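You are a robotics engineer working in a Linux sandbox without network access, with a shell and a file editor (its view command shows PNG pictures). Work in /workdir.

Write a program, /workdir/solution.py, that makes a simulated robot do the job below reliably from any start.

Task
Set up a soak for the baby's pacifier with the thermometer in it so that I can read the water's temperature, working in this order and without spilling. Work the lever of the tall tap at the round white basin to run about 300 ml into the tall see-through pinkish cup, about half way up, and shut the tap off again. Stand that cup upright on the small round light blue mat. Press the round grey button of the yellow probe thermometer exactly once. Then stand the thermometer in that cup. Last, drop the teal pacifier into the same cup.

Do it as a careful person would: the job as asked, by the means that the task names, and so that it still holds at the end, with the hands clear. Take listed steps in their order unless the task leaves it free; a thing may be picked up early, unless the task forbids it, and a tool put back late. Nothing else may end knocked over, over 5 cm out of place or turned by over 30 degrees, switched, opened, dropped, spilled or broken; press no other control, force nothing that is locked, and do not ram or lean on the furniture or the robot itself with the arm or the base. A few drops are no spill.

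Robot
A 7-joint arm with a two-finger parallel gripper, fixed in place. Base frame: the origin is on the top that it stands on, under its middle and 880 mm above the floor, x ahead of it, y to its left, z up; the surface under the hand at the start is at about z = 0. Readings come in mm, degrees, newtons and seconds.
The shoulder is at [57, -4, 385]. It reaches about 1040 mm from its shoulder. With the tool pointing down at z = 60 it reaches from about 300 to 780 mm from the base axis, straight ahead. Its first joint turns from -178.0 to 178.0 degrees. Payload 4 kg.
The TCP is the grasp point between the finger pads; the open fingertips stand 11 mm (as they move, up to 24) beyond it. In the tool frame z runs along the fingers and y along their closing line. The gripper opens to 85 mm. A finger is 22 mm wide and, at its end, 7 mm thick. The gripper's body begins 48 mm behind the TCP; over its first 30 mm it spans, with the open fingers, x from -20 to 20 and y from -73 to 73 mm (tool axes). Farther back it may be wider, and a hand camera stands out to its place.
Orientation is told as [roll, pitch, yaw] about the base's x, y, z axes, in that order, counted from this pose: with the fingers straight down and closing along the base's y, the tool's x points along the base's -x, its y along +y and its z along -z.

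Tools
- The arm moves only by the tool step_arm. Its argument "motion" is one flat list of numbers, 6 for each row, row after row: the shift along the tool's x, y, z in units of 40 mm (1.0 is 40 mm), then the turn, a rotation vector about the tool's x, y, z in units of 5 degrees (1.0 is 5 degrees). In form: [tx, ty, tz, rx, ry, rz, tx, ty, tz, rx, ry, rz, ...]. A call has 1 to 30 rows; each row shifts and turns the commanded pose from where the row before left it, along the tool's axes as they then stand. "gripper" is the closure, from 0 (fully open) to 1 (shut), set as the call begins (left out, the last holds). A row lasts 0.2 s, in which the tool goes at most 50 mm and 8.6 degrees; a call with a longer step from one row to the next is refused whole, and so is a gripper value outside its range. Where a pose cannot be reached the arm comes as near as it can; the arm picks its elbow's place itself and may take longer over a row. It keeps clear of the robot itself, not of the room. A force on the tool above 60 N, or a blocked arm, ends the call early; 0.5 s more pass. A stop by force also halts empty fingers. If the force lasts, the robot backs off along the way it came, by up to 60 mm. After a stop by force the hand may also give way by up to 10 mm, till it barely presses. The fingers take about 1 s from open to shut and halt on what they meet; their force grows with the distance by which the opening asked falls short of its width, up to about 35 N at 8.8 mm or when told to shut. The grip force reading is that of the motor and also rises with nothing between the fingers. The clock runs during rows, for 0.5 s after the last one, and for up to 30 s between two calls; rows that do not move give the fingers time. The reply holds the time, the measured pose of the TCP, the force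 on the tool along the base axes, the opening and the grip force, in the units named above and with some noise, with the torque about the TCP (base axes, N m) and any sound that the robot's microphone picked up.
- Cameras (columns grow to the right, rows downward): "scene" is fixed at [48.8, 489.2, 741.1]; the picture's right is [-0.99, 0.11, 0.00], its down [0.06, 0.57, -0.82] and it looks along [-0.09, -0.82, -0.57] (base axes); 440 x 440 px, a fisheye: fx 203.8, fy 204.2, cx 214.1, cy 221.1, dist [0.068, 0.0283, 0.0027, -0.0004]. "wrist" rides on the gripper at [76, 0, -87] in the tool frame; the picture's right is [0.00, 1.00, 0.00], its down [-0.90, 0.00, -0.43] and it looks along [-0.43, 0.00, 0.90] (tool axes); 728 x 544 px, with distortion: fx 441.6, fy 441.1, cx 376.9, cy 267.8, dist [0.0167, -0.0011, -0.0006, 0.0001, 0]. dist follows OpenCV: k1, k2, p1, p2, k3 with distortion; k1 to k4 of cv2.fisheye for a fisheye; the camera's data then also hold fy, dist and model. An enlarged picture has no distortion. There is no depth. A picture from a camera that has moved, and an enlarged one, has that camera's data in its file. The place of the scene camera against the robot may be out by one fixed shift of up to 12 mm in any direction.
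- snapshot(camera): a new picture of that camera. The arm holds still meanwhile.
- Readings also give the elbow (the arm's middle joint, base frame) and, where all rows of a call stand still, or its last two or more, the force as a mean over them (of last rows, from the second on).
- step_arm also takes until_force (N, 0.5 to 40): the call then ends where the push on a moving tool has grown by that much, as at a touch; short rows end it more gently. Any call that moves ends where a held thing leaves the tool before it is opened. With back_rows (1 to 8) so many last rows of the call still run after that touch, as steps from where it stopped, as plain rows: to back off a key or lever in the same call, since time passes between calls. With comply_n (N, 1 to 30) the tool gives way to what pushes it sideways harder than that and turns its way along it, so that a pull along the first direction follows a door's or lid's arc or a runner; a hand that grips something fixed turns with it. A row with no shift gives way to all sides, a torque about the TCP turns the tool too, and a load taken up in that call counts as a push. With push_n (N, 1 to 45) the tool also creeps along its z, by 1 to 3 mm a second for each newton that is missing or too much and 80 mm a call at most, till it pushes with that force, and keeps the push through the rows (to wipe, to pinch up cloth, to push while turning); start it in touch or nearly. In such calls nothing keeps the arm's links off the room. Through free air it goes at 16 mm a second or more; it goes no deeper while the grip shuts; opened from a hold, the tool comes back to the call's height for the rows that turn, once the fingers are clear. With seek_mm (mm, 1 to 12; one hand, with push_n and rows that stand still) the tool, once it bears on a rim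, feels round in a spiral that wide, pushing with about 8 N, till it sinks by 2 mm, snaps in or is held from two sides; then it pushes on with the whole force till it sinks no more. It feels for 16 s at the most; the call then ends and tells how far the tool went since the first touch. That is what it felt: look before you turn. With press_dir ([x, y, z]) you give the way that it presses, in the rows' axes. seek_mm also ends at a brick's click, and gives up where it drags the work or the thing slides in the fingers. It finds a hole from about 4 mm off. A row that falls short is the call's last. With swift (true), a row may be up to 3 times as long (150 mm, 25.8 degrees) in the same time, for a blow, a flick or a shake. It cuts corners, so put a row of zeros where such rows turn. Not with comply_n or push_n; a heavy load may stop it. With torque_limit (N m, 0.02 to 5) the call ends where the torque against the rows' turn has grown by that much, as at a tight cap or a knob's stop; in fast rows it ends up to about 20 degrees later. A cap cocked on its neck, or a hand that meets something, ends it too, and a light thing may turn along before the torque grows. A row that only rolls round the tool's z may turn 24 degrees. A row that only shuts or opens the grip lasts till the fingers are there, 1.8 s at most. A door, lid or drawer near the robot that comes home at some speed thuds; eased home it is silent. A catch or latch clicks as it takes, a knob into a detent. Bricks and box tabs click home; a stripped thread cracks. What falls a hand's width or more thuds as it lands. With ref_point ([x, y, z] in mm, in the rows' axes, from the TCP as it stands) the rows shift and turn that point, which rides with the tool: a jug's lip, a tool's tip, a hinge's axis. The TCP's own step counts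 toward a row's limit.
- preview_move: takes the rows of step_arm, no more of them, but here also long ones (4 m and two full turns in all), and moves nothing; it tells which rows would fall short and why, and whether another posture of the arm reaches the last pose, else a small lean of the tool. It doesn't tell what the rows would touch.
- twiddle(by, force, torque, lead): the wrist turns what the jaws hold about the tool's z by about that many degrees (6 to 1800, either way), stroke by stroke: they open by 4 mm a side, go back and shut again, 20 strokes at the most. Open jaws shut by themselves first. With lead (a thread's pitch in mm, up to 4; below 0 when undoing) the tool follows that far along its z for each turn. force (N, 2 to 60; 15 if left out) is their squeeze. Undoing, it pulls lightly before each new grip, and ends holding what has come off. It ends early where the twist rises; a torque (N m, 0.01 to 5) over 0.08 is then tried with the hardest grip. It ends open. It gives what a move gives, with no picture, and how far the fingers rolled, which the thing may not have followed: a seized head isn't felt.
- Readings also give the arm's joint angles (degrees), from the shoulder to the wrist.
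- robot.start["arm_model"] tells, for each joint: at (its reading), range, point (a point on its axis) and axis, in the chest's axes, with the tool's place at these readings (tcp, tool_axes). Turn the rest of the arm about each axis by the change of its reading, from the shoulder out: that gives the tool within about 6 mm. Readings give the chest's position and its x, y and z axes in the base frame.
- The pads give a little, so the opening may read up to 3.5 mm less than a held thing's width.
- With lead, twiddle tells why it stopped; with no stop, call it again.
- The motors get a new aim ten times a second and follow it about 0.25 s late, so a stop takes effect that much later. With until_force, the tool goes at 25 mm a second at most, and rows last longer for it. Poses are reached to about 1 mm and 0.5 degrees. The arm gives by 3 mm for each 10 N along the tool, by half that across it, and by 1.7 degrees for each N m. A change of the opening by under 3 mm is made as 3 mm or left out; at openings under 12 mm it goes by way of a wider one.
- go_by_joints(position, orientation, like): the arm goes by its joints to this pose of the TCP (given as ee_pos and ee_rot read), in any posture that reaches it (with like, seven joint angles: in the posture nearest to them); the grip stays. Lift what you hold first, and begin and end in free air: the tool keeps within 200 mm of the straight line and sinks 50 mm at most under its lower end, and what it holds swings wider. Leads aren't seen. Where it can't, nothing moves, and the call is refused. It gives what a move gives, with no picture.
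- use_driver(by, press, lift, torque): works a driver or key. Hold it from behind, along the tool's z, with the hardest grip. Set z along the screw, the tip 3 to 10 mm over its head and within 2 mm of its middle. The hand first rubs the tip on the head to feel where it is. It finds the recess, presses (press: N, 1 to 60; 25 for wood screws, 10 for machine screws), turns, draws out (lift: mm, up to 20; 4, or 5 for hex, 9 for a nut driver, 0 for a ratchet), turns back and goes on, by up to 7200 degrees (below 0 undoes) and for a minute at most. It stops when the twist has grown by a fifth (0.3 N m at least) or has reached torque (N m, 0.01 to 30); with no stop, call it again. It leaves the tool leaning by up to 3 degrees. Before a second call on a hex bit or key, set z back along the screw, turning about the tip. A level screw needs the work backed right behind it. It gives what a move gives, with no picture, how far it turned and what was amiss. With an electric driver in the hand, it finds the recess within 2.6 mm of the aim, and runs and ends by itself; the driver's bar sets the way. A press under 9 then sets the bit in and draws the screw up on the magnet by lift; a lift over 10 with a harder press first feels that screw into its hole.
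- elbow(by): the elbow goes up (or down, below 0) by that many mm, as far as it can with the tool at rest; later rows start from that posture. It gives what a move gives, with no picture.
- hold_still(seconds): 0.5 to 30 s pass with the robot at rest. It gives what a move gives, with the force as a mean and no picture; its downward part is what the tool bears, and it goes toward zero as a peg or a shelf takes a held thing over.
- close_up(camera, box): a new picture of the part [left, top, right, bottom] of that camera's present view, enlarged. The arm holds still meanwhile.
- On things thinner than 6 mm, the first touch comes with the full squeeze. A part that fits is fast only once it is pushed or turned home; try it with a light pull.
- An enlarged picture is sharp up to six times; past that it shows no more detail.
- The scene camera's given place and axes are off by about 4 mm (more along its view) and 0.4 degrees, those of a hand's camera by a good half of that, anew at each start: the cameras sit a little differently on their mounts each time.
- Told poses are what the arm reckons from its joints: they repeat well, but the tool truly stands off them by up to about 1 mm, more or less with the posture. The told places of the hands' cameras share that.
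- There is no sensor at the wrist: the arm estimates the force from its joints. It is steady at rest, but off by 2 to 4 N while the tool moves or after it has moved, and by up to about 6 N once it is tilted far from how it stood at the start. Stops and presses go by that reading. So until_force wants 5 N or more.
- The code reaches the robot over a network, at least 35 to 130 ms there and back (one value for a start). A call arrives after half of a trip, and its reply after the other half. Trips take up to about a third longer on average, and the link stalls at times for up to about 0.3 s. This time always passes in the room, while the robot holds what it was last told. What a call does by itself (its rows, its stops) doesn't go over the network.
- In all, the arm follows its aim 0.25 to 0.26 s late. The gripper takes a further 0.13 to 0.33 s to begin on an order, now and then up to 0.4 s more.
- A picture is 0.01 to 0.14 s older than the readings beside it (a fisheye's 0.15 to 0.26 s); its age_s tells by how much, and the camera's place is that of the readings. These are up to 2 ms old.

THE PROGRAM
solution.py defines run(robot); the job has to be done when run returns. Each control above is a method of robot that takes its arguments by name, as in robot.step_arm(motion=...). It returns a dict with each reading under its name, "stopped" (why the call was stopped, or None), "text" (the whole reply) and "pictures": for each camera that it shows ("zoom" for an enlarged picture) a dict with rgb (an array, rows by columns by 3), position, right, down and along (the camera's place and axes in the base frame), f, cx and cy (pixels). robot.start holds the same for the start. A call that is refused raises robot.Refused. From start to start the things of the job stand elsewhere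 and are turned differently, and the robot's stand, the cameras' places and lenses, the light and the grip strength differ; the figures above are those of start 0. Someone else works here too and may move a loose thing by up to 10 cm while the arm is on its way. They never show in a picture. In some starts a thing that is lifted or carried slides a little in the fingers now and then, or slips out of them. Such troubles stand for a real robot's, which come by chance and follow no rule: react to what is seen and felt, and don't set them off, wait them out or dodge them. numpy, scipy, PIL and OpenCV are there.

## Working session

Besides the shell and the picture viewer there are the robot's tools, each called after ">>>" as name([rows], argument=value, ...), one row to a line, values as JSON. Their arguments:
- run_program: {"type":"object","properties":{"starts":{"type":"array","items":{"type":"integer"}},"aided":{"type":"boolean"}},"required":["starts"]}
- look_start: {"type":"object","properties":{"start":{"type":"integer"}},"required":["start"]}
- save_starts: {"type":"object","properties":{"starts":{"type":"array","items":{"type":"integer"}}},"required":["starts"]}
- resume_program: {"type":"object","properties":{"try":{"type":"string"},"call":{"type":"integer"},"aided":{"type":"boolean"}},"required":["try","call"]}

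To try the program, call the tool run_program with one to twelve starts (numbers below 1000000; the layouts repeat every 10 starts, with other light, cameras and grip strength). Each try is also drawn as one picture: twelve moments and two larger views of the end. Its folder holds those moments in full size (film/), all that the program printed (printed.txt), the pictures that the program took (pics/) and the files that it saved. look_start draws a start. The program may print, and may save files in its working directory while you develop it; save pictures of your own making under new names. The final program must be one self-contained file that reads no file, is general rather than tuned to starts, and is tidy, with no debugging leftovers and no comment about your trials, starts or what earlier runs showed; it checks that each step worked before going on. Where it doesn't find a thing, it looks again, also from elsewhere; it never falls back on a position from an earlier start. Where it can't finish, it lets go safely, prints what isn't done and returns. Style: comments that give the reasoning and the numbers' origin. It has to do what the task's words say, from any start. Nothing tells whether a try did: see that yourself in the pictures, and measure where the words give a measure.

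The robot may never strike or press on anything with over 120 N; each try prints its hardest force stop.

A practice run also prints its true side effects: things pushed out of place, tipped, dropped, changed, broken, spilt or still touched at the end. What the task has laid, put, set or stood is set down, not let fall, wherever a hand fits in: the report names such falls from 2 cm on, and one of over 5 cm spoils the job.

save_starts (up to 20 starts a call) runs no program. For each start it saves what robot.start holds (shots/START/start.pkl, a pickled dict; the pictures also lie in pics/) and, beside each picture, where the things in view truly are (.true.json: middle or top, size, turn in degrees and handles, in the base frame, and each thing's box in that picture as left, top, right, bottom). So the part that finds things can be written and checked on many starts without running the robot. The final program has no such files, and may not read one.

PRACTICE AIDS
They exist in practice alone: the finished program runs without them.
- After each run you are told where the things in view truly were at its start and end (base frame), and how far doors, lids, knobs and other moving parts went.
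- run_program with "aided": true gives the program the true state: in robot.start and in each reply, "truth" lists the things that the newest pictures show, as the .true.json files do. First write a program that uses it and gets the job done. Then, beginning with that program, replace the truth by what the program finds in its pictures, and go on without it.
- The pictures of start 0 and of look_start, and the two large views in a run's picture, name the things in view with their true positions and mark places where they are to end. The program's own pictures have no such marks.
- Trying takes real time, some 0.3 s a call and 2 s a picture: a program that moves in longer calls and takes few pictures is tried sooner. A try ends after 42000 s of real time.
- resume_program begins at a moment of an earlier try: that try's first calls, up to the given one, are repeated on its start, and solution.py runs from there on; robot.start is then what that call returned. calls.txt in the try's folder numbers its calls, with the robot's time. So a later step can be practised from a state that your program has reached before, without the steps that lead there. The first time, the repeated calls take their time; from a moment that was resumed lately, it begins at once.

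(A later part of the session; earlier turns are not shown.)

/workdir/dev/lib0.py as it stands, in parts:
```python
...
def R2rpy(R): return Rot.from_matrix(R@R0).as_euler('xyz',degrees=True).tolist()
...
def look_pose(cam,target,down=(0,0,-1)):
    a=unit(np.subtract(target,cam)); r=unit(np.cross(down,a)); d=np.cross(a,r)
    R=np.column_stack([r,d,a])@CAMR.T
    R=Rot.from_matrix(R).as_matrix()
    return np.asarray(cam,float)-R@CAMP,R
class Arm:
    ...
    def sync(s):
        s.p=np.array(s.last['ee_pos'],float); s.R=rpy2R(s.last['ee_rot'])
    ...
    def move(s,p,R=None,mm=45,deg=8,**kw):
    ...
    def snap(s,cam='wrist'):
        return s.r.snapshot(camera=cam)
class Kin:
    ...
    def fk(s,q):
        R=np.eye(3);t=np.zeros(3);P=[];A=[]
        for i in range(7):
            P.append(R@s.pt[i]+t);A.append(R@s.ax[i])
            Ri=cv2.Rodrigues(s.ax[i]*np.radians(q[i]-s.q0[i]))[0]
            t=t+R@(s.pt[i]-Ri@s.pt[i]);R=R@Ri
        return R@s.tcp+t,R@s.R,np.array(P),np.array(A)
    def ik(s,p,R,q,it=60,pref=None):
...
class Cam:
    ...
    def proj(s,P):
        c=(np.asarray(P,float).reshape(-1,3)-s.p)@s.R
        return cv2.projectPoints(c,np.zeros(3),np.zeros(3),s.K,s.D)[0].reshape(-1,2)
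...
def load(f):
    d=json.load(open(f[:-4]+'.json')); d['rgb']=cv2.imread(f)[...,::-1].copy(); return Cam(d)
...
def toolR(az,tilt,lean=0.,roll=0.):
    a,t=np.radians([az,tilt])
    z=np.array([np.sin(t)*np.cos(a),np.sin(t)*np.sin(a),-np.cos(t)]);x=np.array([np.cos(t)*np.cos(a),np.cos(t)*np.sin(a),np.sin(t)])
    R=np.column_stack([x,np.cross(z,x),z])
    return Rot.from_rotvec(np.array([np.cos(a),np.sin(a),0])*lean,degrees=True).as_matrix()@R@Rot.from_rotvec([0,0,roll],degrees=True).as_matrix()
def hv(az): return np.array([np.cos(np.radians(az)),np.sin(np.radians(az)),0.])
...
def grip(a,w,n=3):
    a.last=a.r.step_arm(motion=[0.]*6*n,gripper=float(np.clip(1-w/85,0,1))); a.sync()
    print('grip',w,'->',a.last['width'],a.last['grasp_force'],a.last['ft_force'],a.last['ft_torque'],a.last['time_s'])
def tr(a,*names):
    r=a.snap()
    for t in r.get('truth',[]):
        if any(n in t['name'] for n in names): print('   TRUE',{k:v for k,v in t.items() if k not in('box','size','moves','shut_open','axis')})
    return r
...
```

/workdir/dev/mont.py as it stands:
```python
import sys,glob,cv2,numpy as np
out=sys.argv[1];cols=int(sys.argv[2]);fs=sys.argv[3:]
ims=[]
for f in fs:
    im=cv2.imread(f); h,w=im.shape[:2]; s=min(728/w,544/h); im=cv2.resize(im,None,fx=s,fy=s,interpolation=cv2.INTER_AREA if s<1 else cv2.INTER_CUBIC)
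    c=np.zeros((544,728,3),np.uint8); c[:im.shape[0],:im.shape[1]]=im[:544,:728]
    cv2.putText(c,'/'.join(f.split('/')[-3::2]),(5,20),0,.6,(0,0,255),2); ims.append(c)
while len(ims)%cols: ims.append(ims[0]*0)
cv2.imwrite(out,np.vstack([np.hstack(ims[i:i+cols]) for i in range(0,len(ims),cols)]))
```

View /tmp/m.png

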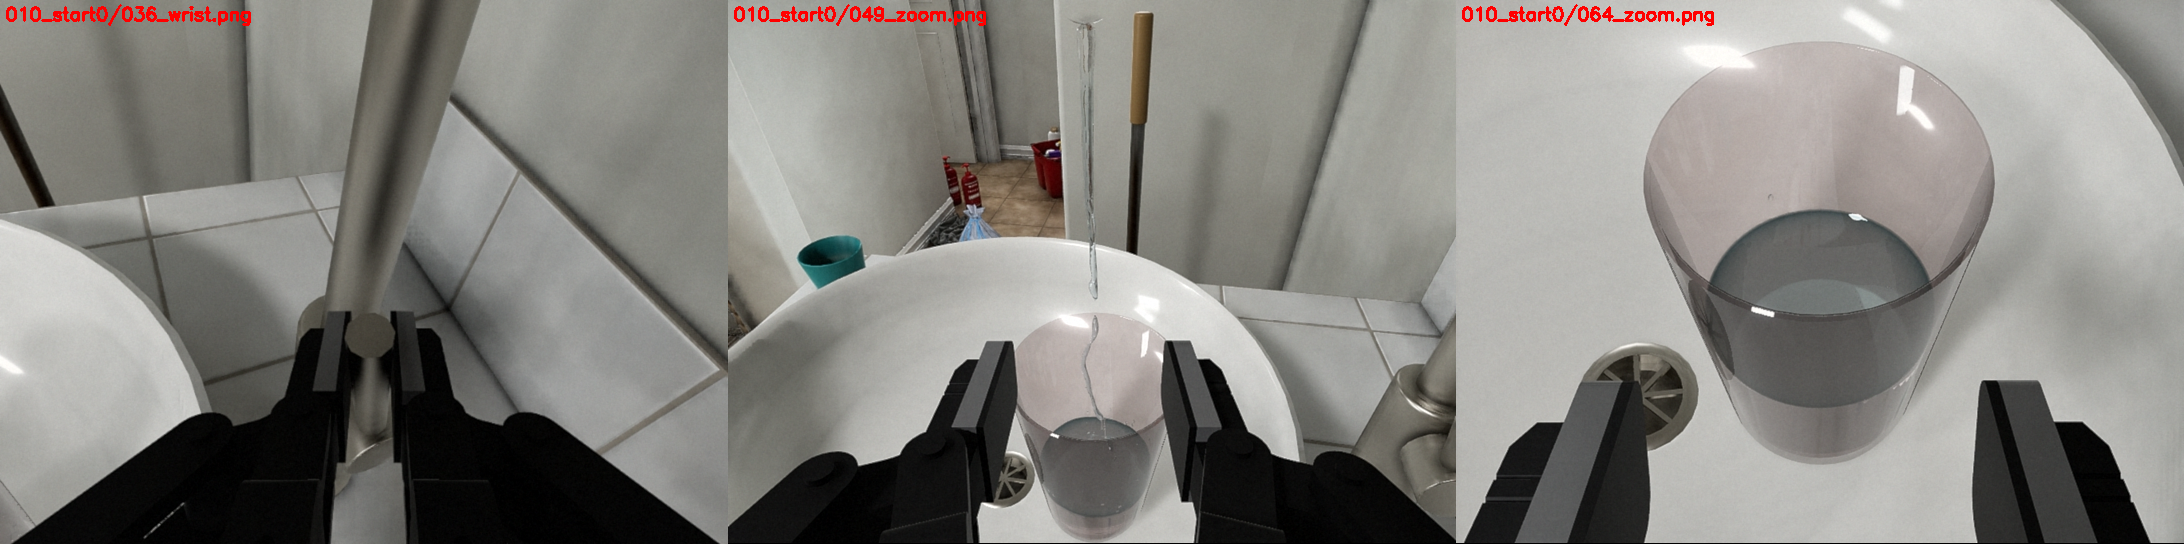

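```bash
cd /workdir/dev; tail -2 ../runs/010_start0/calls.txt; cat >> lib0.py <<'E'
def cup_pose(c,az,tilt=38,side=1):
    return np.array(c,float)+side*44.5*hv(az+90)+[0,0,127],toolR(az,tilt,-side*5.7)
def zoom(a,P,half):
    c=Cam(a.snap()['pictures']['wrist']); u,v=c.proj(P)[0]
    h=half*441/np.linalg.norm(c.p-P)
    a.r.close_up(camera='wrist',box=[int(max(0,u-h*1.33)),int(max(0,v-h)),int(min(727,u+h*1.33)),int(min(543,v+h))])
def gj(a,p,R,like):
    a.last=a.r.go_by_joints(position=[float(x) for x in p],orientation=R2rpy(R),like=like); a.sync(); print('gj',a.p,a.last['joint angles'],a.last['time_s'],a.last['stopped'])
E
cat > e1.py <<'E'
def run(robot):
    a=Arm(robot)
    p,R=cup_pose((899,-302,12),-15)
    a.move(p+[-10,0,60],R,gripper=1-36/85); tr(a,'measuring')
    a.move(p,R,mm=15)
    grip(a,0,6); tr(a,'measuring')
    a.move(p+[0,0,25],R,mm=6); tr(a,'measuring')
    a.move(*cup_pose((850,-240,100),-15),mm=12); tr(a,'measuring')
    a.move(*cup_pose((800,-200,150),-15),mm=12); tr(a,'measuring')
    a.move(*cup_pose((627,-34,150),-3),mm=15); tr(a,'measuring')
    p,R=cup_pose((627,-34,20),-3)
    a.move(p,R,mm=15); tr(a,'measuring')
    a.move(p-[0,0,25],R,mm=3,until_force=6); tr(a,'measuring')
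    grip(a,36,5); tr(a,'measuring')
    a.move(a.p+[0,0,100],R,mm=15); tr(a,'measuring')
    R=toolR(0,0)
    gj(a,[333,-18,200],R,[0,20,0,130,0,30,0])
    grip(a,0,5)
    a.move([333,-18,18+24+25],R); zoom(a,np.array([300,-40,14.]),70)
    a.move([333,-18,18+24+5],R,mm=10); print(robot.hold_still(seconds=.5)['text'])
    for i in range(1):
        a.move([333,-18,18+24-8],R,mm=1,until_force=10); print(a.last['text']); tr(a,'button')
    a.move([333,-18,18+24+40],R,mm=10);  tr(a,'thermo'); zoom(a,np.array([300,-40,14.]),70)
E
cat lib0.py e1.py > ../solution.py
```

```text
51 65.6 s snapshot
52 65.8 s close_up
```

>>> resume_program(try="runs/010_start0", call=50, aided=true)

```text
start 0: the program ran to its end; ended at 107 s after 34 calls; force stops 0; side effects: none; picture: runs/011_start0/film.png
truly, at the start (base frame, mm): measuring cup middle [739.0, 50.0, 68.0], turned -91.0 degrees; drip mat middle [627.0, -34.0, 2.0], turned -73.0 degrees; probe thermometer start button middle [333.0, -18.0, 16.0], slid to -0.0 (shut 0.0, open 2.0); probe thermometer middle [274.0, -62.0, 7.0], turned -143.0 degrees; pacifier middle [681.0, -234.0, 17.0], turned 180.0 degrees
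truly, at the end (base frame, mm): measuring cup middle [628.0, -35.0, 72.0], turned -89.0 degrees; drip mat middle [627.0, -34.0, 2.0], turned -73.0 degrees; probe thermometer start button middle [333.0, -19.0, 16.0], slid to -0.0 (shut 0.0, open 2.0); probe thermometer middle [274.0, -62.0, 7.0], turned -143.0 degrees; pacifier middle [681.0, -234.0, 17.0], turned 180.0 degrees; dental retainer middle [343.0, -228.0, 5.0], turned -160.0 degrees; nail care drawer middle [320.0, -78.0, -177.0], slid to 0.0 (shut 0.0, open 380.0); jewelry dish middle [480.0, -225.0, 7.0], turned 180.0 degrees; electric toothbrush middle [210.0, -315.0, 83.0], turned 180.0 degrees; used toothbrush middle [99.0, -230.0, 9.0], turned -177.0 degrees; ultrasonic cleaner middle [400.0, -400.0, 50.0], turned 180.0 degrees; toothbrush charger middle [225.0, -400.0, 23.0], turned 180.0 degrees; ultrasonic cleaner lid middle [400.0, -414.0, 106.0], turned to -0.0 degrees (shut 0.0, open 105.0)
truly, parts that move: probe thermometer start button slides from 0 (shut) to 2 (open) mm: -0 at the start, -0 to 1.2 on the way, -0 at the end; counter tap turns from 0 (shut) to 45 (open) degrees: 0 at the start, 0 to 13.3 on the way, 0 at the end; ultrasonic cleaner lid turns from 0 (shut) to 105 (open) degrees: -0 at the start, -0 to -0 on the way, -0 at the end; nail care drawer slides from 0 (shut) to 380 (open) mm: 0 at the start, 0 to 0 on the way, 0 at the end; brush drawer slides from 0 (shut) to 380 (open) mm: 0 at the start, 0 to 0 on the way, 0 at the end
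': 0, 'foot_top_z': [4.0, 139.0]}
grip 36 -> 36.4 0.0 [-0.7, 0.5, 2.0] [-0.07, -0.13, 0.12] 89.8
   TRUE {'name': 'measuring cup', 'centre': [628.0, -35.0, 72.0], 'yaw': -89.0, 'tilt': 0, 'foot_top_z': [4.0, 139.0]}
move [630.  10. 231.] [   7.   38. -179.] err 0.2 [25.9, 33.4, 26.7, 117.9, 27.6, -6.1, -37.6] [0.6, 0.2, 3.5] 92.3
   TRUE {'name': 'measuring cup', 'centre': [628.0, -35.0, 72.0], 'yaw': -89.0, 'tilt': 0, 'foot_top_z': [4.0, 139.0]}
gj [332.4 -18.  200.2] [-4.4, 17.2, -0.4, 134.6, 0.2, 28.1, 3.6] 95.4 None
grip 0 -> 0.0 25.0 [0.2, 0.6, 0.2] [-0.08, -0.03, 0.09] 97.8
move [333. -18.  67.] [  0.   0. 180.] err 0.5 [-4.0, 43.4, 0.1, 139.5, 0.6, -2.9, 3.8] [-1.2, -0.4, 2.4] 99.0
move [333. -18.  47.] [  0.   0. 180.] err 1.4 [-4.0, 47.7, 0.1, 139.1, 0.4, -7.0, 3.5] [-0.6, 0.2, 2.6] 100.5
time_s: 101.6
ee_pos: [334.1, -18.4, 46.8]
ee_rot: [0.0, 0.2, 179.8]
ft_force: [-0.5, 0.3, 2.7]
mean force: [-0.55, 0.28, 2.67]
ft_torque: [-0.06, -0.19, -0.01]
width: 0.0
grasp_force: 25.6
joint angles: [-4.0, 47.6, 0.1, 139.2, 0.4, -7.0, 3.5]
elbow: [370.0, -27.0, 668.1]
chest position: [0.0, 0.2, 384.9]
chest axes: [[1.0, 0.0, 0.0], [0.0, 1.0, 0.0], [0.0, 0.0, 1.0]]
STOP stopped in row 12: the force on the tool changed by as much as was asked; the commanded pose now lies on the row's line, as far along as the tool got
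move [333. -18.  34.] [  0.   0. 180.] err 6.5 [-4.0, 48.9, 0.1, 138.7, 0.4, -7.3, 3.5] [-0.3, 0.4, 4.9] 104.7
time_s: 104.7
ee_pos: [333.4, -18.4, 40.5]
ee_rot: [0.0, -0.3, 179.8]
ft_force: [-0.3, 0.4, 4.9]
ft_torque: [0.08, 0.06, -0.02]
width: 0.0
grasp_force: 24.9
joint angles: [-4.0, 48.9, 0.1, 138.7, 0.4, -7.3, 3.5]
elbow: [376.1, -28.0, 662.1]
joints allow a turn about the tool's z of: [260.0, -250.0]
chest position: [0.0, 0.2, 384.9]
chest axes: [[1.0, 0.0, 0.0], [0.0, 1.0, 0.0], [0.0, 0.0, 1.0]]
heard: click
stopped in row 12: the force on the tool changed by as much as was asked; the commanded pose now lies on the row's line, as far along as the tool got
   TRUE {'name': 'probe thermometer start button', 'centre': [333.0, -19.0, 15.0], 'handles': [[333.0, -19.0, 17.0]], 'now': 1.2}
move [333. -18.  82.] [  0.   0. 180.] err 1.4 [-3.9, 40.5, 0.0, 139.4, 0.6, 0.3, 3.6] [1.3, 0.1, 0.9] 106.4
   TRUE {'name': 'probe thermometer start button', 'centre': [333.0, -19.0, 16.0], 'handles': [[333.0, -19.0, 18.0]], 'now': -0.0}
   TRUE {'name': 'probe thermometer', 'centre': [274.0, -62.0, 7.0], 'yaw': -143.0, 'tilt': 0, 'foot_top_z': [0.0, 14.0]}
```

```bash
cd /workdir/dev; head -21 ../runs/011_start0/printed.txt | cut -c1-160; P=../runs/011_start0/pics; tail -1 ../runs/011_start0/calls.txt; python3 mont.py /tmp/m.png 3 $(ls $P/*wrist.png | sed -n '3p;6p;7p;10p') $P/*zoom.png
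```

```text
move [ 901. -259.  199.] [  7.  38. 169.] err 1.0 [-19.4, 69.1, -12.2, 39.3, 23.0, 35.3, -8.3] [0.3, 1.5, 2.5] 67.2
   TRUE {'name': 'measuring cup', 'centre': [899.0, -302.0, 80.0], 'yaw': -103.0, 'tilt': 0, 'foot_top_z': [12.0, 147.0]}
move [ 911. -259.  139.] [  7.  38. 169.] err 0.9 [-18.2, 75.0, -10.0, 36.9, 23.3, 31.3, -10.1] [0.6, 0.7, 1.1] 69.1
grip 0 -> 8.8 34.9 [0.4, 1.0, 1.3] [0.15, 0.0, 0.08] 71.8
   TRUE {'name': 'measuring cup', 'centre': [899.0, -304.0, 80.0], 'yaw': -102.0, 'tilt': 0, 'foot_top_z': [12.0, 148.0]}
move [ 911. -259.  164.] [  7.  38. 169.] err 0.6 [-18.3, 73.1, -10.6, 36.6, 22.8, 33.5, -9.3] [0.3, 1.3, -3.0] 73.5
   TRUE {'name': 'measuring cup', 'centre': [900.0, -304.0, 106.0], 'yaw': -102.0, 'tilt': 0, 'foot_top_z': [38.0, 173.0]}
move [ 862. -197.  227.] [  7.  38. 169.] err 1.7 [-13.5, 57.9, -5.0, 59.0, 23.9, 26.9, -18.8] [0.4, 0.0, -2.8] 76.0
   TRUE {'name': 'measuring cup', 'centre': [851.0, -242.0, 167.0], 'yaw': -102.0, 'tilt': 0, 'foot_top_z': [99.0, 235.0]}
move [ 812. -157.  277.] [  7.  38. 169.] err 1.4 [-9.4, 46.5, -1.9, 73.0, 24.2, 24.7, -23.4] [-0.2, -1.0, -1.1] 78.2
   TRUE {'name': 'measuring cup', 'centre': [800.0, -202.0, 219.0], 'yaw': -102.0, 'tilt': 0, 'foot_top_z': [151.0, 287.0]}
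move [629.  10. 277.] [   7.   38. -179.] err 1.0 [21.0, 26.4, 19.6, 115.3, 29.0, 3.1, -35.5] [1.3, -1.8, -2.6] 82.4
   TRUE {'name': 'measuring cup', 'centre': [627.0, -36.0, 218.0], 'yaw': -90.0, 'tilt': 1, 'foot_top_z': [150.0, 287.0]}
move [629.  10. 147.] [   7.   38. -179.] err 0.8 [28.2, 47.0, 31.4, 120.0, 23.9, -21.0, -39.1] [0.1, -0.6, -1.2] 85.0
   TRUE {'name': 'measuring cup', 'centre': [627.0, -36.0, 87.0], 'yaw': -89.0, 'tilt': 0, 'foot_top_z': [19.0, 156.0]}
STOP stopped in row 9: the force on the tool changed by as much as was asked; the commanded pose now lies on the row's line, as far along as the tool got
move [629.  10. 122.] [   7.   38. -179.] err 8.8 [28.6, 49.7, 31.8, 120.3, 22.0, -24.1, -38.7] [-0.1, 0.4, 0.3] 87.5
   TRUE {'name': 'measuring cup', 'centre': [627.0, -35.0, 72.0], 'yaw': -89.0, 'tilt': 0, 'foot_top_z': [4.0, 139.0]}
grip 36 -> 36.4 0.0 [-0.7, 0.5, 2.0] [-0.07, -0.13, 0.12] 89.8
   TRUE {'name': 'measuring cup', 'centre': [628.0, -35.0, 72.0], 'yaw': -89.0, 'tilt': 0, 'foot_top_z': [4.0, 139.0]}
move [630.  10. 231.] [   7.   38. -179.] err 0.2 [25.9, 33.4, 26.7, 117.9, 27.6, -6.1, -37.6] [0.6, 0.2, 3.5] 92.3
84 106.8 s close_up
```

View /tmp/m.png

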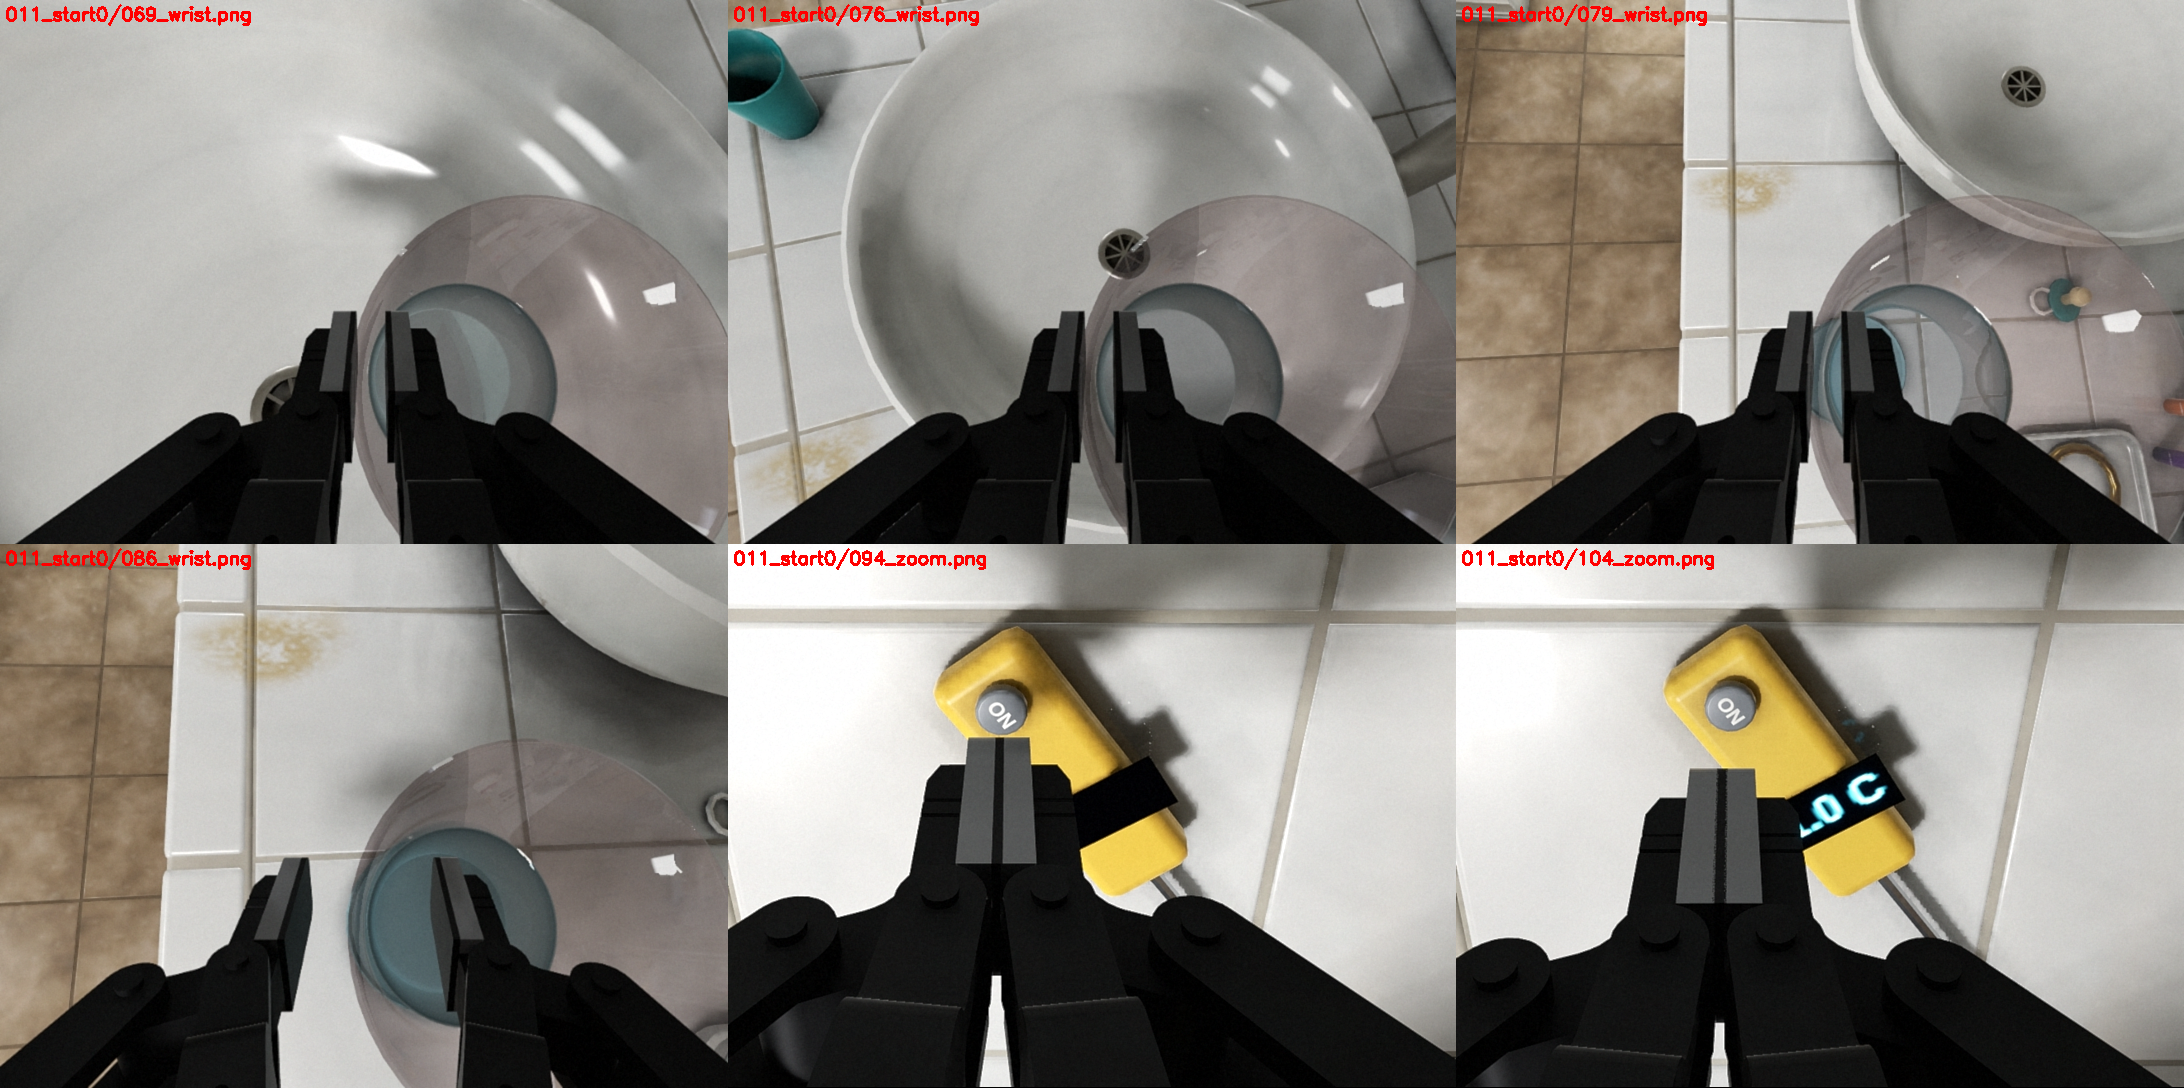

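```bash
cd /workdir/dev; cat > e1.py <<'E'
def run(robot):
    a=Arm(robot); k=Kin(robot.start) if 'arm_model' in robot.start else None
    c=np.array([274,-62.6,7.]); u=hv(-143); al=15
    R=toolR(37,-al); G=c-68*u
    tipz=22  # fingertip beyond TCP at ~28 opening
    back=tipz-(5-11*np.sin(np.radians(al)))/np.cos(np.radians(al))
    p=G-back*R[:,2]
    a.move(p+[0,0,60],R,gripper=1-52/85); tr(a,'thermo')
    a.move(p+[0,0,1],R,mm=10,until_force=8); tr(a,'thermo')
    grip(a,0,5); tr(a,'thermo')
    pg,Rg=a.p.copy(),a.R.copy()
    tip_t=Rg.T@(c+85*u-pg); print('tip in tool',tip_t)
    a.move(a.p+[0,0,200],R,mm=25); tr(a,'thermo')
    be=15; t=90-al-be; az=-40; cup=np.array([628,-35,4.])
    R=toolR(az,t)
    tip=cup+[0,0,3+3+4]
    p=tip-R@tip_t
    Rv=toolR(az,t+8)
    pv=cup+[0,0,165]-Rv@tip_t
    gj(a,pv,Rv,[20,30,0,100,0,0,0]); tr(a,'thermo')
    a.move(cup+[0,0,30]-Rv@tip_t,Rv,mm=15); tr(a,'thermo','measuring')
    a.move(p,R,mm=5,deg=2); tr(a,'thermo','measuring')
    grip(a,50,5); tr(a,'thermo','measuring')
    a.move(a.p-40*R[:,2]+[0,0,40],R,mm=12); tr(a,'thermo','measuring')
    a.move(a.p+[0,0,60],R); tr(a,'thermo','measuring')
    R=toolR(-10,15)
    gj(a,[660,-234,200],R,[-20,30,0,100,0,30,0]); tr(a,'paci')
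    N=np.array([681,-242,18.])
    p=N-22*R[:,2]
    a.move(p+[0,0,40],R,gripper=1-40/85); tr(a,'paci')
    a.move(p,R,mm=10,until_force=8); tr(a,'paci')
    grip(a,0,5); tr(a,'paci')
    a.move(p+[0,0,30],R,mm=10); tr(a,'paci')
    a.move(p+[-30,0,220],R,mm=30); tr(a,'paci')
    D=cup-18*hv(az)
    R=toolR(az,0)
    a.move(D+[0,0,240],R,mm=30); tr(a,'paci')
    a.move(D+[0,0,150],R,mm=10,until_force=6); tr(a,'paci','thermo')
    grip(a,35,5); tr(a,'paci','thermo')
    a.move(D+[0,0,300],R,mm=20); tr(a,'paci','thermo')
    a.move(*look_pose((480,30,330),(628,-35,80))); tr(a,'paci','thermo'); zoom(a,np.array([628,-35,90.]),100)
E
cat lib0.py e1.py > ../solution.py
```

```text
(no output)
```

>>> resume_program(try="runs/011_start0", call=81, aided=true)

```text
start 0: the program ran to its end; ended at 165 s after 44 calls; force stops 0; side effects: none; picture: runs/012_start0/film.png
truly, at the start (base frame, mm): measuring cup middle [739.0, 50.0, 68.0], turned -91.0 degrees; drip mat middle [627.0, -34.0, 2.0], turned -73.0 degrees; probe thermometer start button middle [333.0, -18.0, 16.0], slid to -0.0 (shut 0.0, open 2.0); probe thermometer middle [274.0, -62.0, 7.0], turned -143.0 degrees; pacifier middle [681.0, -234.0, 17.0], turned 180.0 degrees
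truly, at the end (base frame, mm): measuring cup middle [624.0, -32.0, 72.0], turned -95.0 degrees; drip mat middle [626.0, -33.0, 2.0], turned -73.0 degrees; probe thermometer middle [624.0, -20.0, 85.0], turned -144.0 degrees; pacifier middle [636.0, -48.0, 48.0], turned 82.0 degrees; gold bangle middle [520.0, -225.0, 9.0], turned 180.0 degrees; jewelry dish middle [480.0, -225.0, 7.0], turned 180.0 degrees; silver brooch middle [440.0, -250.0, 11.0], turned 180.0 degrees; dental retainer middle [343.0, -228.0, 5.0], turned -160.0 degrees; battery middle [540.0, -310.0, 25.0], turned 180.0 degrees; rechargeable battery middle [580.0, -330.0, 25.0], turned 180.0 degrees; automatic soap dispenser middle [615.0, -371.0, 85.0], turned 179.0 degrees; nail care drawer middle [320.0, -78.0, -177.0], slid to 0.0 (shut 0.0, open 380.0)
truly, parts that move: probe thermometer start button slides from 0 (shut) to 2 (open) mm: -0 at the start, -0 to -0 on the way, -0 at the end; counter tap turns from 0 (shut) to 45 (open) degrees: 0 at the start, 0 to 0 on the way, 0 at the end; ultrasonic cleaner lid turns from 0 (shut) to 105 (open) degrees: -0 at the start, -0 to -0 on the way, -0 at the end; nail care drawer slides from 0 (shut) to 380 (open) mm: 0 at the start, 0 to 0 on the way, 0 at the end; brush drawer slides from 0 (shut) to 380 (open) mm: 0 at the start, 0 to 0 on the way, 0 at the end; tweezers leg turns from 0 (shut) to 6 (open) degrees: -0 at the start, -0 to -0 on the way, -0 at the end; ultrasonic cleaner start button slides from 0 (shut) to 3 (open) mm: -0 at the start, -0 to -0 on the way, -0 at the end; battery cover turns from 0 (shut) to 120 (open) degrees: -0 at the start, -0 to -0 on the way, -0 at the end
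142.4
   TRUE {'name': 'pacifier', 'centre': [681.0, -234.0, 17.0], 'yaw': 180.0, 'tilt': 0, 'foot_top_z': [-1.0, 35.0]}
grip 0 -> 12.1 35.1 [-0.4, -0.1, 4.3] [-0.04, -0.06, 0.17] 144.7
   TRUE {'name': 'pacifier', 'centre': [681.0, -233.0, 17.0], 'yaw': 180.0, 'tilt': 0, 'foot_top_z': [-1.0, 35.0]}
move [ 675. -241.   69.] [  0.  15. 170.] err 0.3 [-21.5, 60.0, 2.9, 76.0, -11.4, 29.9, 21.8] [-1.0, 0.2, -0.1] 146.2
   TRUE {'name': 'pacifier', 'centre': [682.0, -233.0, 48.0], 'yaw': 180.0, 'tilt': 0, 'foot_top_z': [31.0, 66.0]}
move [ 645. -241.  259.] [  0.  15. 170.] err 1.4 [-21.9, 40.9, 4.5, 76.6, -9.0, 48.5, 20.1] [1.5, 0.5, 2.1] 148.4
   TRUE {'name': 'pacifier', 'centre': [651.0, -234.0, 238.0], 'yaw': 180.0, 'tilt': 0, 'foot_top_z': [220.0, 256.0]}
move [614. -23. 244.] [  0.   0. 140.] err 0.7 [5.8, 41.3, 15.0, 77.8, -11.1, 62.0, -29.0] [1.9, 0.9, 0.9] 150.7
   TRUE {'name': 'pacifier', 'centre': [620.0, -17.0, 222.0], 'yaw': 150.0, 'tilt': 15, 'foot_top_z': [198.0, 245.0]}
move [614. -23. 154.] [  0.   0. 140.] err 1.4 [5.0, 48.5, 13.5, 81.8, -12.9, 51.4, -27.9] [1.1, -0.8, 2.8] 155.1
   TRUE {'name': 'probe thermometer', 'centre': [627.0, -15.0, 87.0], 'yaw': -134.0, 'tilt': 119, 'foot_top_z': [8.0, 165.0]}
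   TRUE {'name': 'pacifier', 'centre': [620.0, -17.0, 133.0], 'yaw': 150.0, 'tilt': 15, 'foot_top_z': [110.0, 157.0]}
grip 35 -> 35.5 0.3 [0.2, -0.8, 1.6] [-0.07, -0.12, 0.16] 157.4
   TRUE {'name': 'probe thermometer', 'centre': [626.0, -15.0, 87.0], 'yaw': -139.0, 'tilt': 118, 'foot_top_z': [7.0, 166.0]}
   TRUE {'name': 'pacifier', 'centre': [614.0, -24.0, 132.0], 'yaw': 151.0, 'tilt': 16, 'foot_top_z': [107.0, 156.0]}
move [614. -23. 304.] [  0.   0. 140.] err 1.2 [5.7, 37.9, 15.4, 72.0, -9.9, 71.3, -30.3] [0.3, 1.4, 0.7] 159.7
   TRUE {'name': 'probe thermometer start button', 'centre': [655.0, 5.0, 147.0], 'handles': [[656.0, 6.0, 146.0]], 'now': -0.0}
   TRUE {'name': 'probe thermometer', 'centre': [624.0, -20.0, 85.0], 'yaw': -144.0, 'tilt': 115, 'foot_top_z': [4.0, 166.0]}
   TRUE {'name': 'pacifier', 'centre': [636.0, -48.0, 48.0], 'yaw': 81.0, 'tilt': 70, 'foot_top_z': [17.0, 79.0]}
move [511.  16. 220.] [  0.  58. 156.] err 1.3 [27.1, 43.0, -3.5, 145.1, -50.5, -65.1, -6.0] [0.8, 0.9, 1.5] 164.4
   TRUE {'name': 'probe thermometer', 'centre': [624.0, -20.0, 85.0], 'yaw': -144.0, 'tilt': 115, 'foot_top_z': [4.0, 166.0]}
   TRUE {'name': 'pacifier', 'centre': [636.0, -48.0, 48.0], 'yaw': 82.0, 'tilt': 70, 'foot_top_z': [18.0, 79.0]}
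```

```bash
cd /workdir/dev; head -42 ../runs/012_start0/printed.txt | grep -v "start button" | cut -c1-150; P=../runs/012_start0/pics; python3 mont.py /tmp/m.png 3 $(ls $P/*wrist.png | sed -n '4p;7p;9p;14p;18p') $P/*zoom.png
```

```text
move [332. -19.  86.] [   0.  -15. -143.] err 0.3 [7.0, 42.3, 3.0, 128.2, 16.0, 22.6, 16.7] [0.3, 2.7, 2.3] 108.0
   TRUE {'name': 'probe thermometer', 'centre': [274.0, -62.0, 7.0], 'yaw': -143.0, 'tilt': 0, 'foot_top_z': [0.0, 14.0]}
move [332. -19.  27.] [   0.  -15. -143.] err 0.5 [8.5, 52.5, 5.0, 127.0, 16.7, 13.9, 15.1] [-0.1, 1.2, 2.8] 111.1
   TRUE {'name': 'probe thermometer', 'centre': [274.0, -62.0, 7.0], 'yaw': -143.0, 'tilt': 0, 'foot_top_z': [0.0, 14.0]}
grip 0 -> 28.1 34.9 [0.8, 1.0, 2.6] [-0.17, -0.01, 0.06] 113.7
   TRUE {'name': 'probe thermometer', 'centre': [274.0, -62.0, 7.0], 'yaw': -143.0, 'tilt': 0, 'foot_top_z': [0.0, 14.0]}
tip in tool [-146.9    0.6   60.5]
move [332. -19. 227.] [   0.  -15. -143.] err 0.3 [2.8, 20.9, -2.5, 122.4, 11.3, 50.1, 23.4] [1.1, 2.5, 0.0] 116.2
   TRUE {'name': 'probe thermometer', 'centre': [274.0, -62.0, 207.0], 'yaw': -143.0, 'tilt': 0, 'foot_top_z': [199.0, 214.0]}
gj [627.8 -34.1 327.9] [64.4, 51.8, 63.6, 120.9, -69.7, -16.5, 5.3] 123.8 None
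   TRUE {'name': 'probe thermometer', 'centre': [636.0, -43.0, 254.0], 'yaw': 141.0, 'tilt': 83, 'foot_top_z': [169.0, 339.0]}
move [628. -34. 193.] [  0.  68. 140.] err 1.5 [54.0, 65.0, 44.2, 120.0, -60.8, -30.1, -17.3] [-0.1, -0.8, 2.2] 126.4
   TRUE {'name': 'measuring cup', 'centre': [627.0, -34.0, 72.0], 'yaw': -89.0, 'tilt': 0, 'foot_top_z': [4.0, 139.0]}
   TRUE {'name': 'probe thermometer', 'centre': [634.0, -41.0, 119.0], 'yaw': 140.0, 'tilt': 83, 'foot_top_z': [34.0, 204.0]}
move [644. -48. 172.] [  0.  60. 140.] err 0.4 [46.9, 61.9, 42.3, 116.4, -54.7, -23.9, -15.7] [0.7, 1.2, 0.7] 128.5
   TRUE {'name': 'measuring cup', 'centre': [627.0, -34.0, 72.0], 'yaw': -89.0, 'tilt': 0, 'foot_top_z': [4.0, 139.0]}
   TRUE {'name': 'probe thermometer', 'centre': [644.0, -51.0, 97.0], 'yaw': 141.0, 'tilt': 75, 'foot_top_z': [13.0, 181.0]}
grip 50 -> 50.0 0.0 [0.9, 0.9, 1.6] [0.05, 0.04, -0.11] 130.7
   TRUE {'name': 'measuring cup', 'centre': [627.0, -34.0, 72.0], 'yaw': -89.0, 'tilt': 0, 'foot_top_z': [4.0, 139.0]}
   TRUE {'name': 'probe thermometer', 'centre': [645.0, -50.0, 91.0], 'yaw': 142.0, 'tilt': 76, 'foot_top_z': [6.0, 175.0]}
move [618. -26. 232.] [  0.  60. 140.] err 0.9 [57.3, 55.7, 52.3, 120.7, -61.6, -16.4, -7.3] [1.8, 0.0, 0.1] 132.6
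   TRUE {'name': 'measuring cup', 'centre': [627.0, -34.0, 72.0], 'yaw': -89.0, 'tilt': 0, 'foot_top_z': [4.0, 139.0]}
   TRUE {'name': 'probe thermometer', 'centre': [645.0, -50.0, 91.0], 'yaw': 142.0, 'tilt': 76, 'foot_top_z': [6.0, 175.0]}
move [618. -26. 292.] [  0.  60. 140.] err 0.6 [65.5, 54.3, 68.4, 120.0, -66.8, -3.3, 2.0] [0.4, -0.9, 0.4] 133.8
   TRUE {'name': 'measuring cup', 'centre': [627.0, -34.0, 72.0], 'yaw': -89.0, 'tilt': 0, 'foot_top_z': [4.0, 139.0]}
   TRUE {'name': 'probe thermometer', 'centre': [645.0, -50.0, 91.0], 'yaw': 142.0, 'tilt': 76, 'foot_top_z': [6.0, 175.0]}
gj [ 660.2 -234.1  199.7] [-20.5, 46.4, 4.8, 77.8, -10.6, 41.6, 20.3] 138.6 None
   TRUE {'name': 'pacifier', 'centre': [681.0, -234.0, 17.0], 'yaw': 180.0, 'tilt': 0, 'foot_top_z': [-1.0, 35.0]}
move [ 675. -241.   79.] [  0.  15. 170.] err 0.8 [-21.3, 59.0, 3.2, 76.0, -11.5, 30.9, 21.8] [-0.8, 1.5, 3.9] 140.0
   TRUE {'name': 'pacifier', 'centre': [681.0, -234.0, 17.0], 'yaw': 180.0, 'tilt': 0, 'foot_top_z': [-1.0, 35.0]}
move [ 675. -241.   39.] [  0.  15. 170.] err 1.4 [-21.8, 63.2, 2.4, 75.7, -11.7, 27.0, 22.4] [-0.5, 0.0, 3.8] 142.4
   TRUE {'name': 'pacifier', 'centre': [681.0, -234.0, 17.0], 'yaw': 180.0, 'tilt': 0, 'foot_top_z': [-1.0, 35.0]}
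```

View /tmp/m.png

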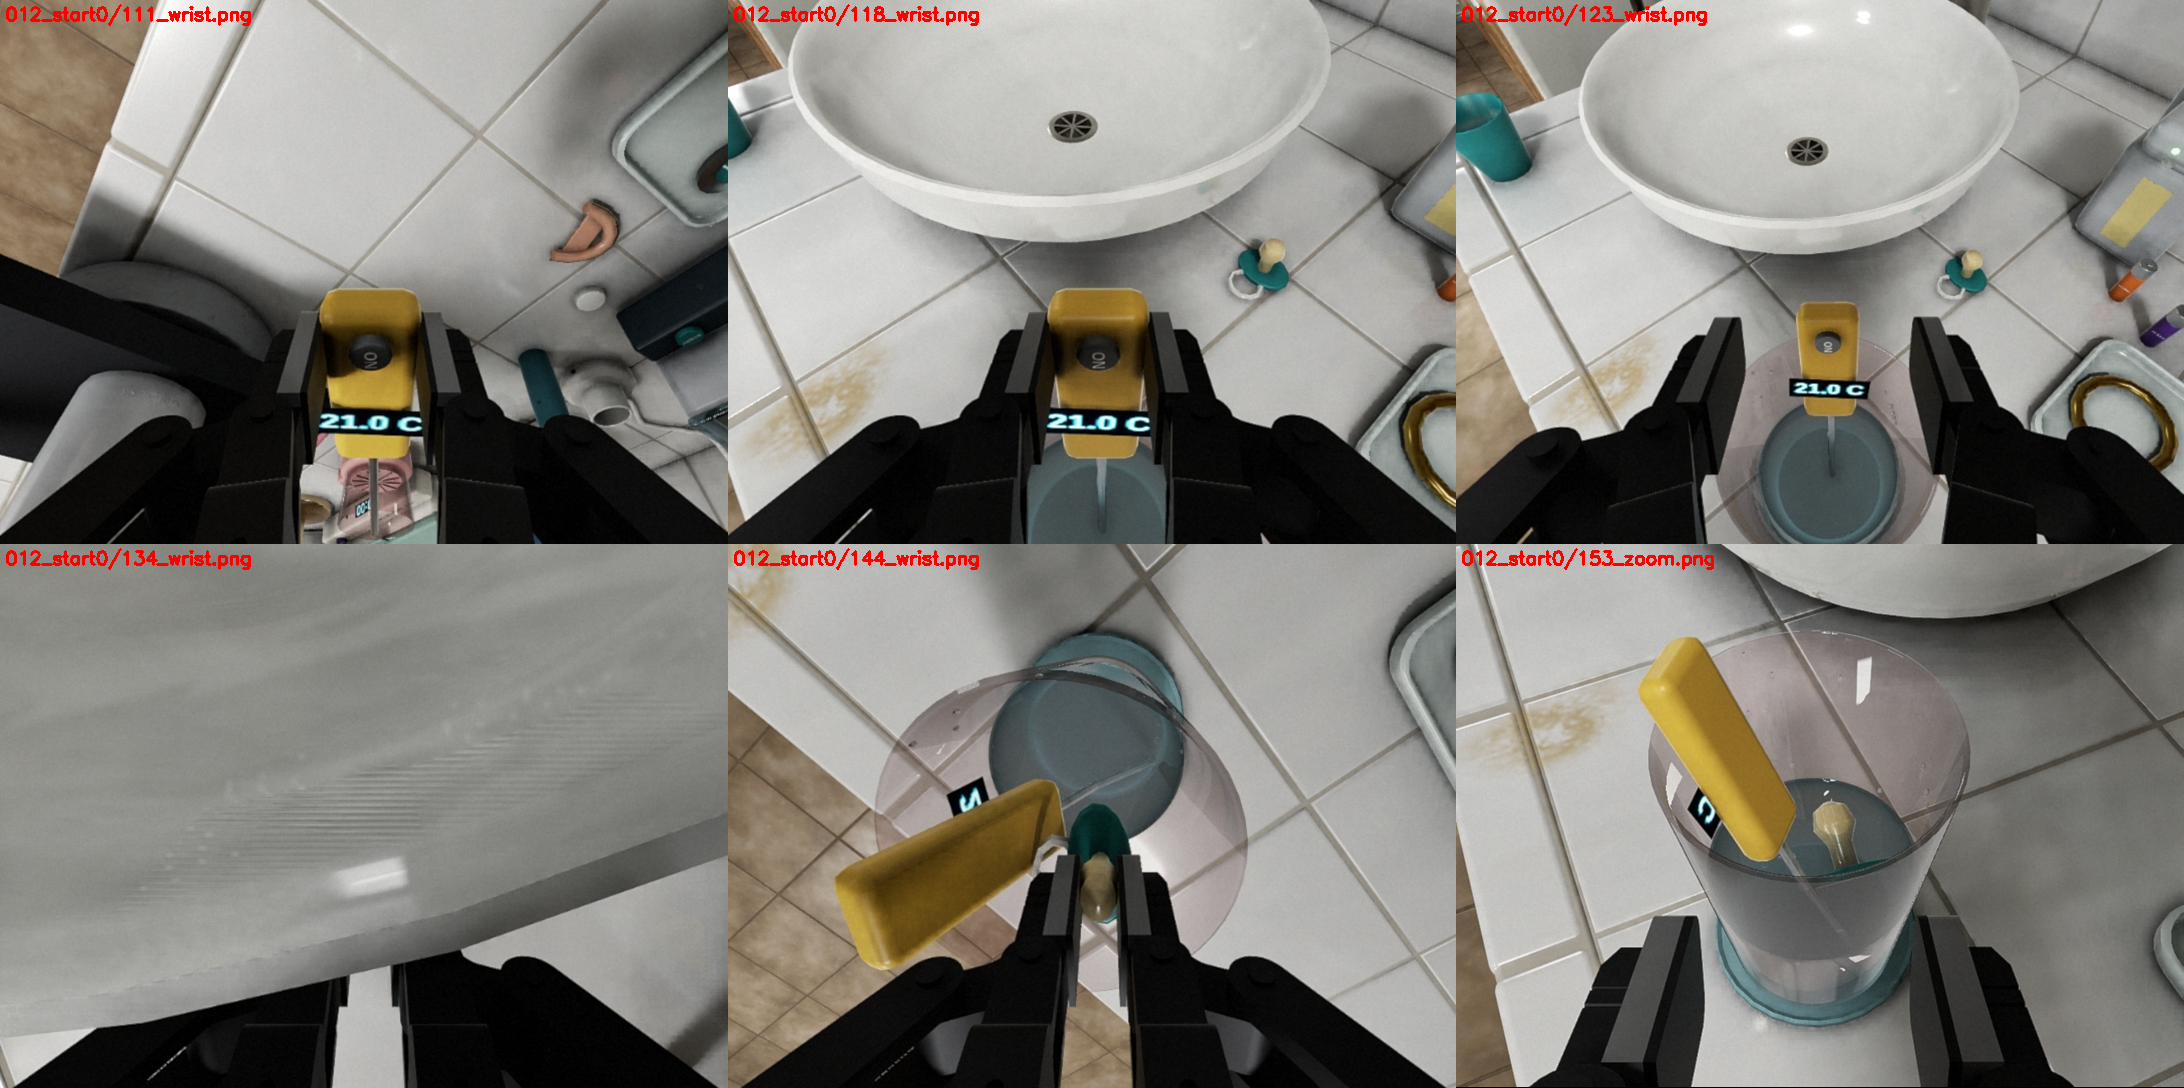

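```bash
cd /workdir/dev; python3 - <<'E'
exec(open('/workdir/dev/lib0.py').read())
s=pickle.load(open('/workdir/shots/0/start.pkl','rb'));k=Kin(s)
q0=np.array([65.5, 54.3, 68.4, 120.0, -66.8, -3.3, 2.0]);q1=np.array([-20.5, 46.4, 4.8, 77.8, -10.6, 41.6, 20.3])
for t in np.linspace(0,1,9):
    p,R,_,_=k.fk(q0+(q1-q0)*t);print(p,p+22*R[:,2])
# min-norm tracking against the arm's own choice
def track(q,p,R,n=20):
    p0,R0_,_,_=k.fk(q);dv=Rot.from_matrix(R@R0_.T).as_rotvec()
    for t in np.arange(1,n+1)/n: q=k.ik(p0+(p-p0)*t,Rot.from_rotvec(dv*t).as_matrix()@R0_,q)[0]
    return q
print(track(np.array([-0.6, 17.5, -0.5, 77.3, 0.1, 85.2, 0.1]),np.array([739,94.5,207]),toolR(0,38,-5.7)),'[24.7, 45.2, 18.1, 94.7, 14.8, 5.9, -28.2]')
print(track(np.array([-9.4, 46.5, -1.9, 73.0, 24.2, 24.7, -23.4]),np.array([629,10,277]),toolR(-3,38,-5.7)),'[21.0, 26.4, 19.6, 115.3, 29.0, 3.1, -35.5]')
print(track(np.array([64.4, 51.8, 63.6, 120.9, -69.7, -16.5, 5.3]),np.array([628,-34,193]),toolR(-40,68)),'[54.0, 65.0, 44.2, 120.0, -60.8, -30.1, -17.3]')
ims=[]
for i in (2,5,16):
    s=pickle.load(open(f'/workdir/shots/{i}/start.pkl','rb'));d=s['pictures']['scene']
    R=np.column_stack([d['right'],d['down'],d['along']]);K=np.array([[d['f'],0,d['cx']],[0,d['fy'],d['cy']],[0,0,1]])
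    p=np.array(s['ee_pos'])
    X,Z=np.meshgrid(np.arange(-160,160,.6),np.arange(260,-50,-.6))
    P=p+np.c_[X.ravel(),0*X.ravel(),Z.ravel()]
    uv=cv2.fisheye.projectPoints(((P-d['position'])@R)[None],np.zeros(3),np.zeros(3),K,np.array(d['dist']))[0].reshape(X.shape+(2,)).astype(np.float32)
    im=cv2.remap(d['rgb'],uv[...,0],uv[...,1],cv2.INTER_CUBIC)[...,::-1]
    im=(255*(im/255.)**.6).astype(np.uint8).copy()
    for x in range(-150,151,50):
        for z in range(-50,251,50): cv2.circle(im,(int((x+160)/.6),int((260-z)/.6)),2,(0,0,255),-1)
    cv2.drawMarker(im,(int((-76+160)/.6),int((260-87)/.6)),(0,255,0));print(d['position']-p)
    ims.append(im)
cv2.imwrite('/tmp/m.png',np.hstack(ims))
E
```

```text
[618.3 -25.  292.5] [632.9 -37.2 281.5]
[635.3 -36.1 237.7] [648.2 -47.  223.6]
[645.3 -47.7 193.6] [656.4 -57.  177. ]
[651.7 -60.8 162.6] [661.  -68.3 144.1]
[656.9 -77.9 145.7] [664.7 -83.4 125.9]
[ 661.7 -101.6  142.3] [ 668.4 -105.4  121.7]
[ 665.5 -134.7  151.3] [ 671.4 -137.1  130.3]
[ 666.  -178.7  171. ] [ 671.7 -180.1  149.8]
[ 660.2 -234.2  199.8] [ 665.9 -235.1  178.5]
[ 24.6  45.1  17.9  94.6  14.9   5.9 -28.2] [24.7, 45.2, 18.1, 94.7, 14.8, 5.9, -28.2]
[ 21.   26.4  19.7 115.4  30.2   2.7 -36.8] [21.0, 26.4, 19.6, 115.3, 29.0, 3.1, -35.5]
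[ 54.   65.5  44.3 119.7 -61.  -30.4 -17.2] [54.0, 65.0, 44.2, 120.0, -60.8, -30.1, -17.3]
[-161.8 -241.9  307. ]
[205.9  73.8 337.1]
[-226.2  375.7   90.8]
```

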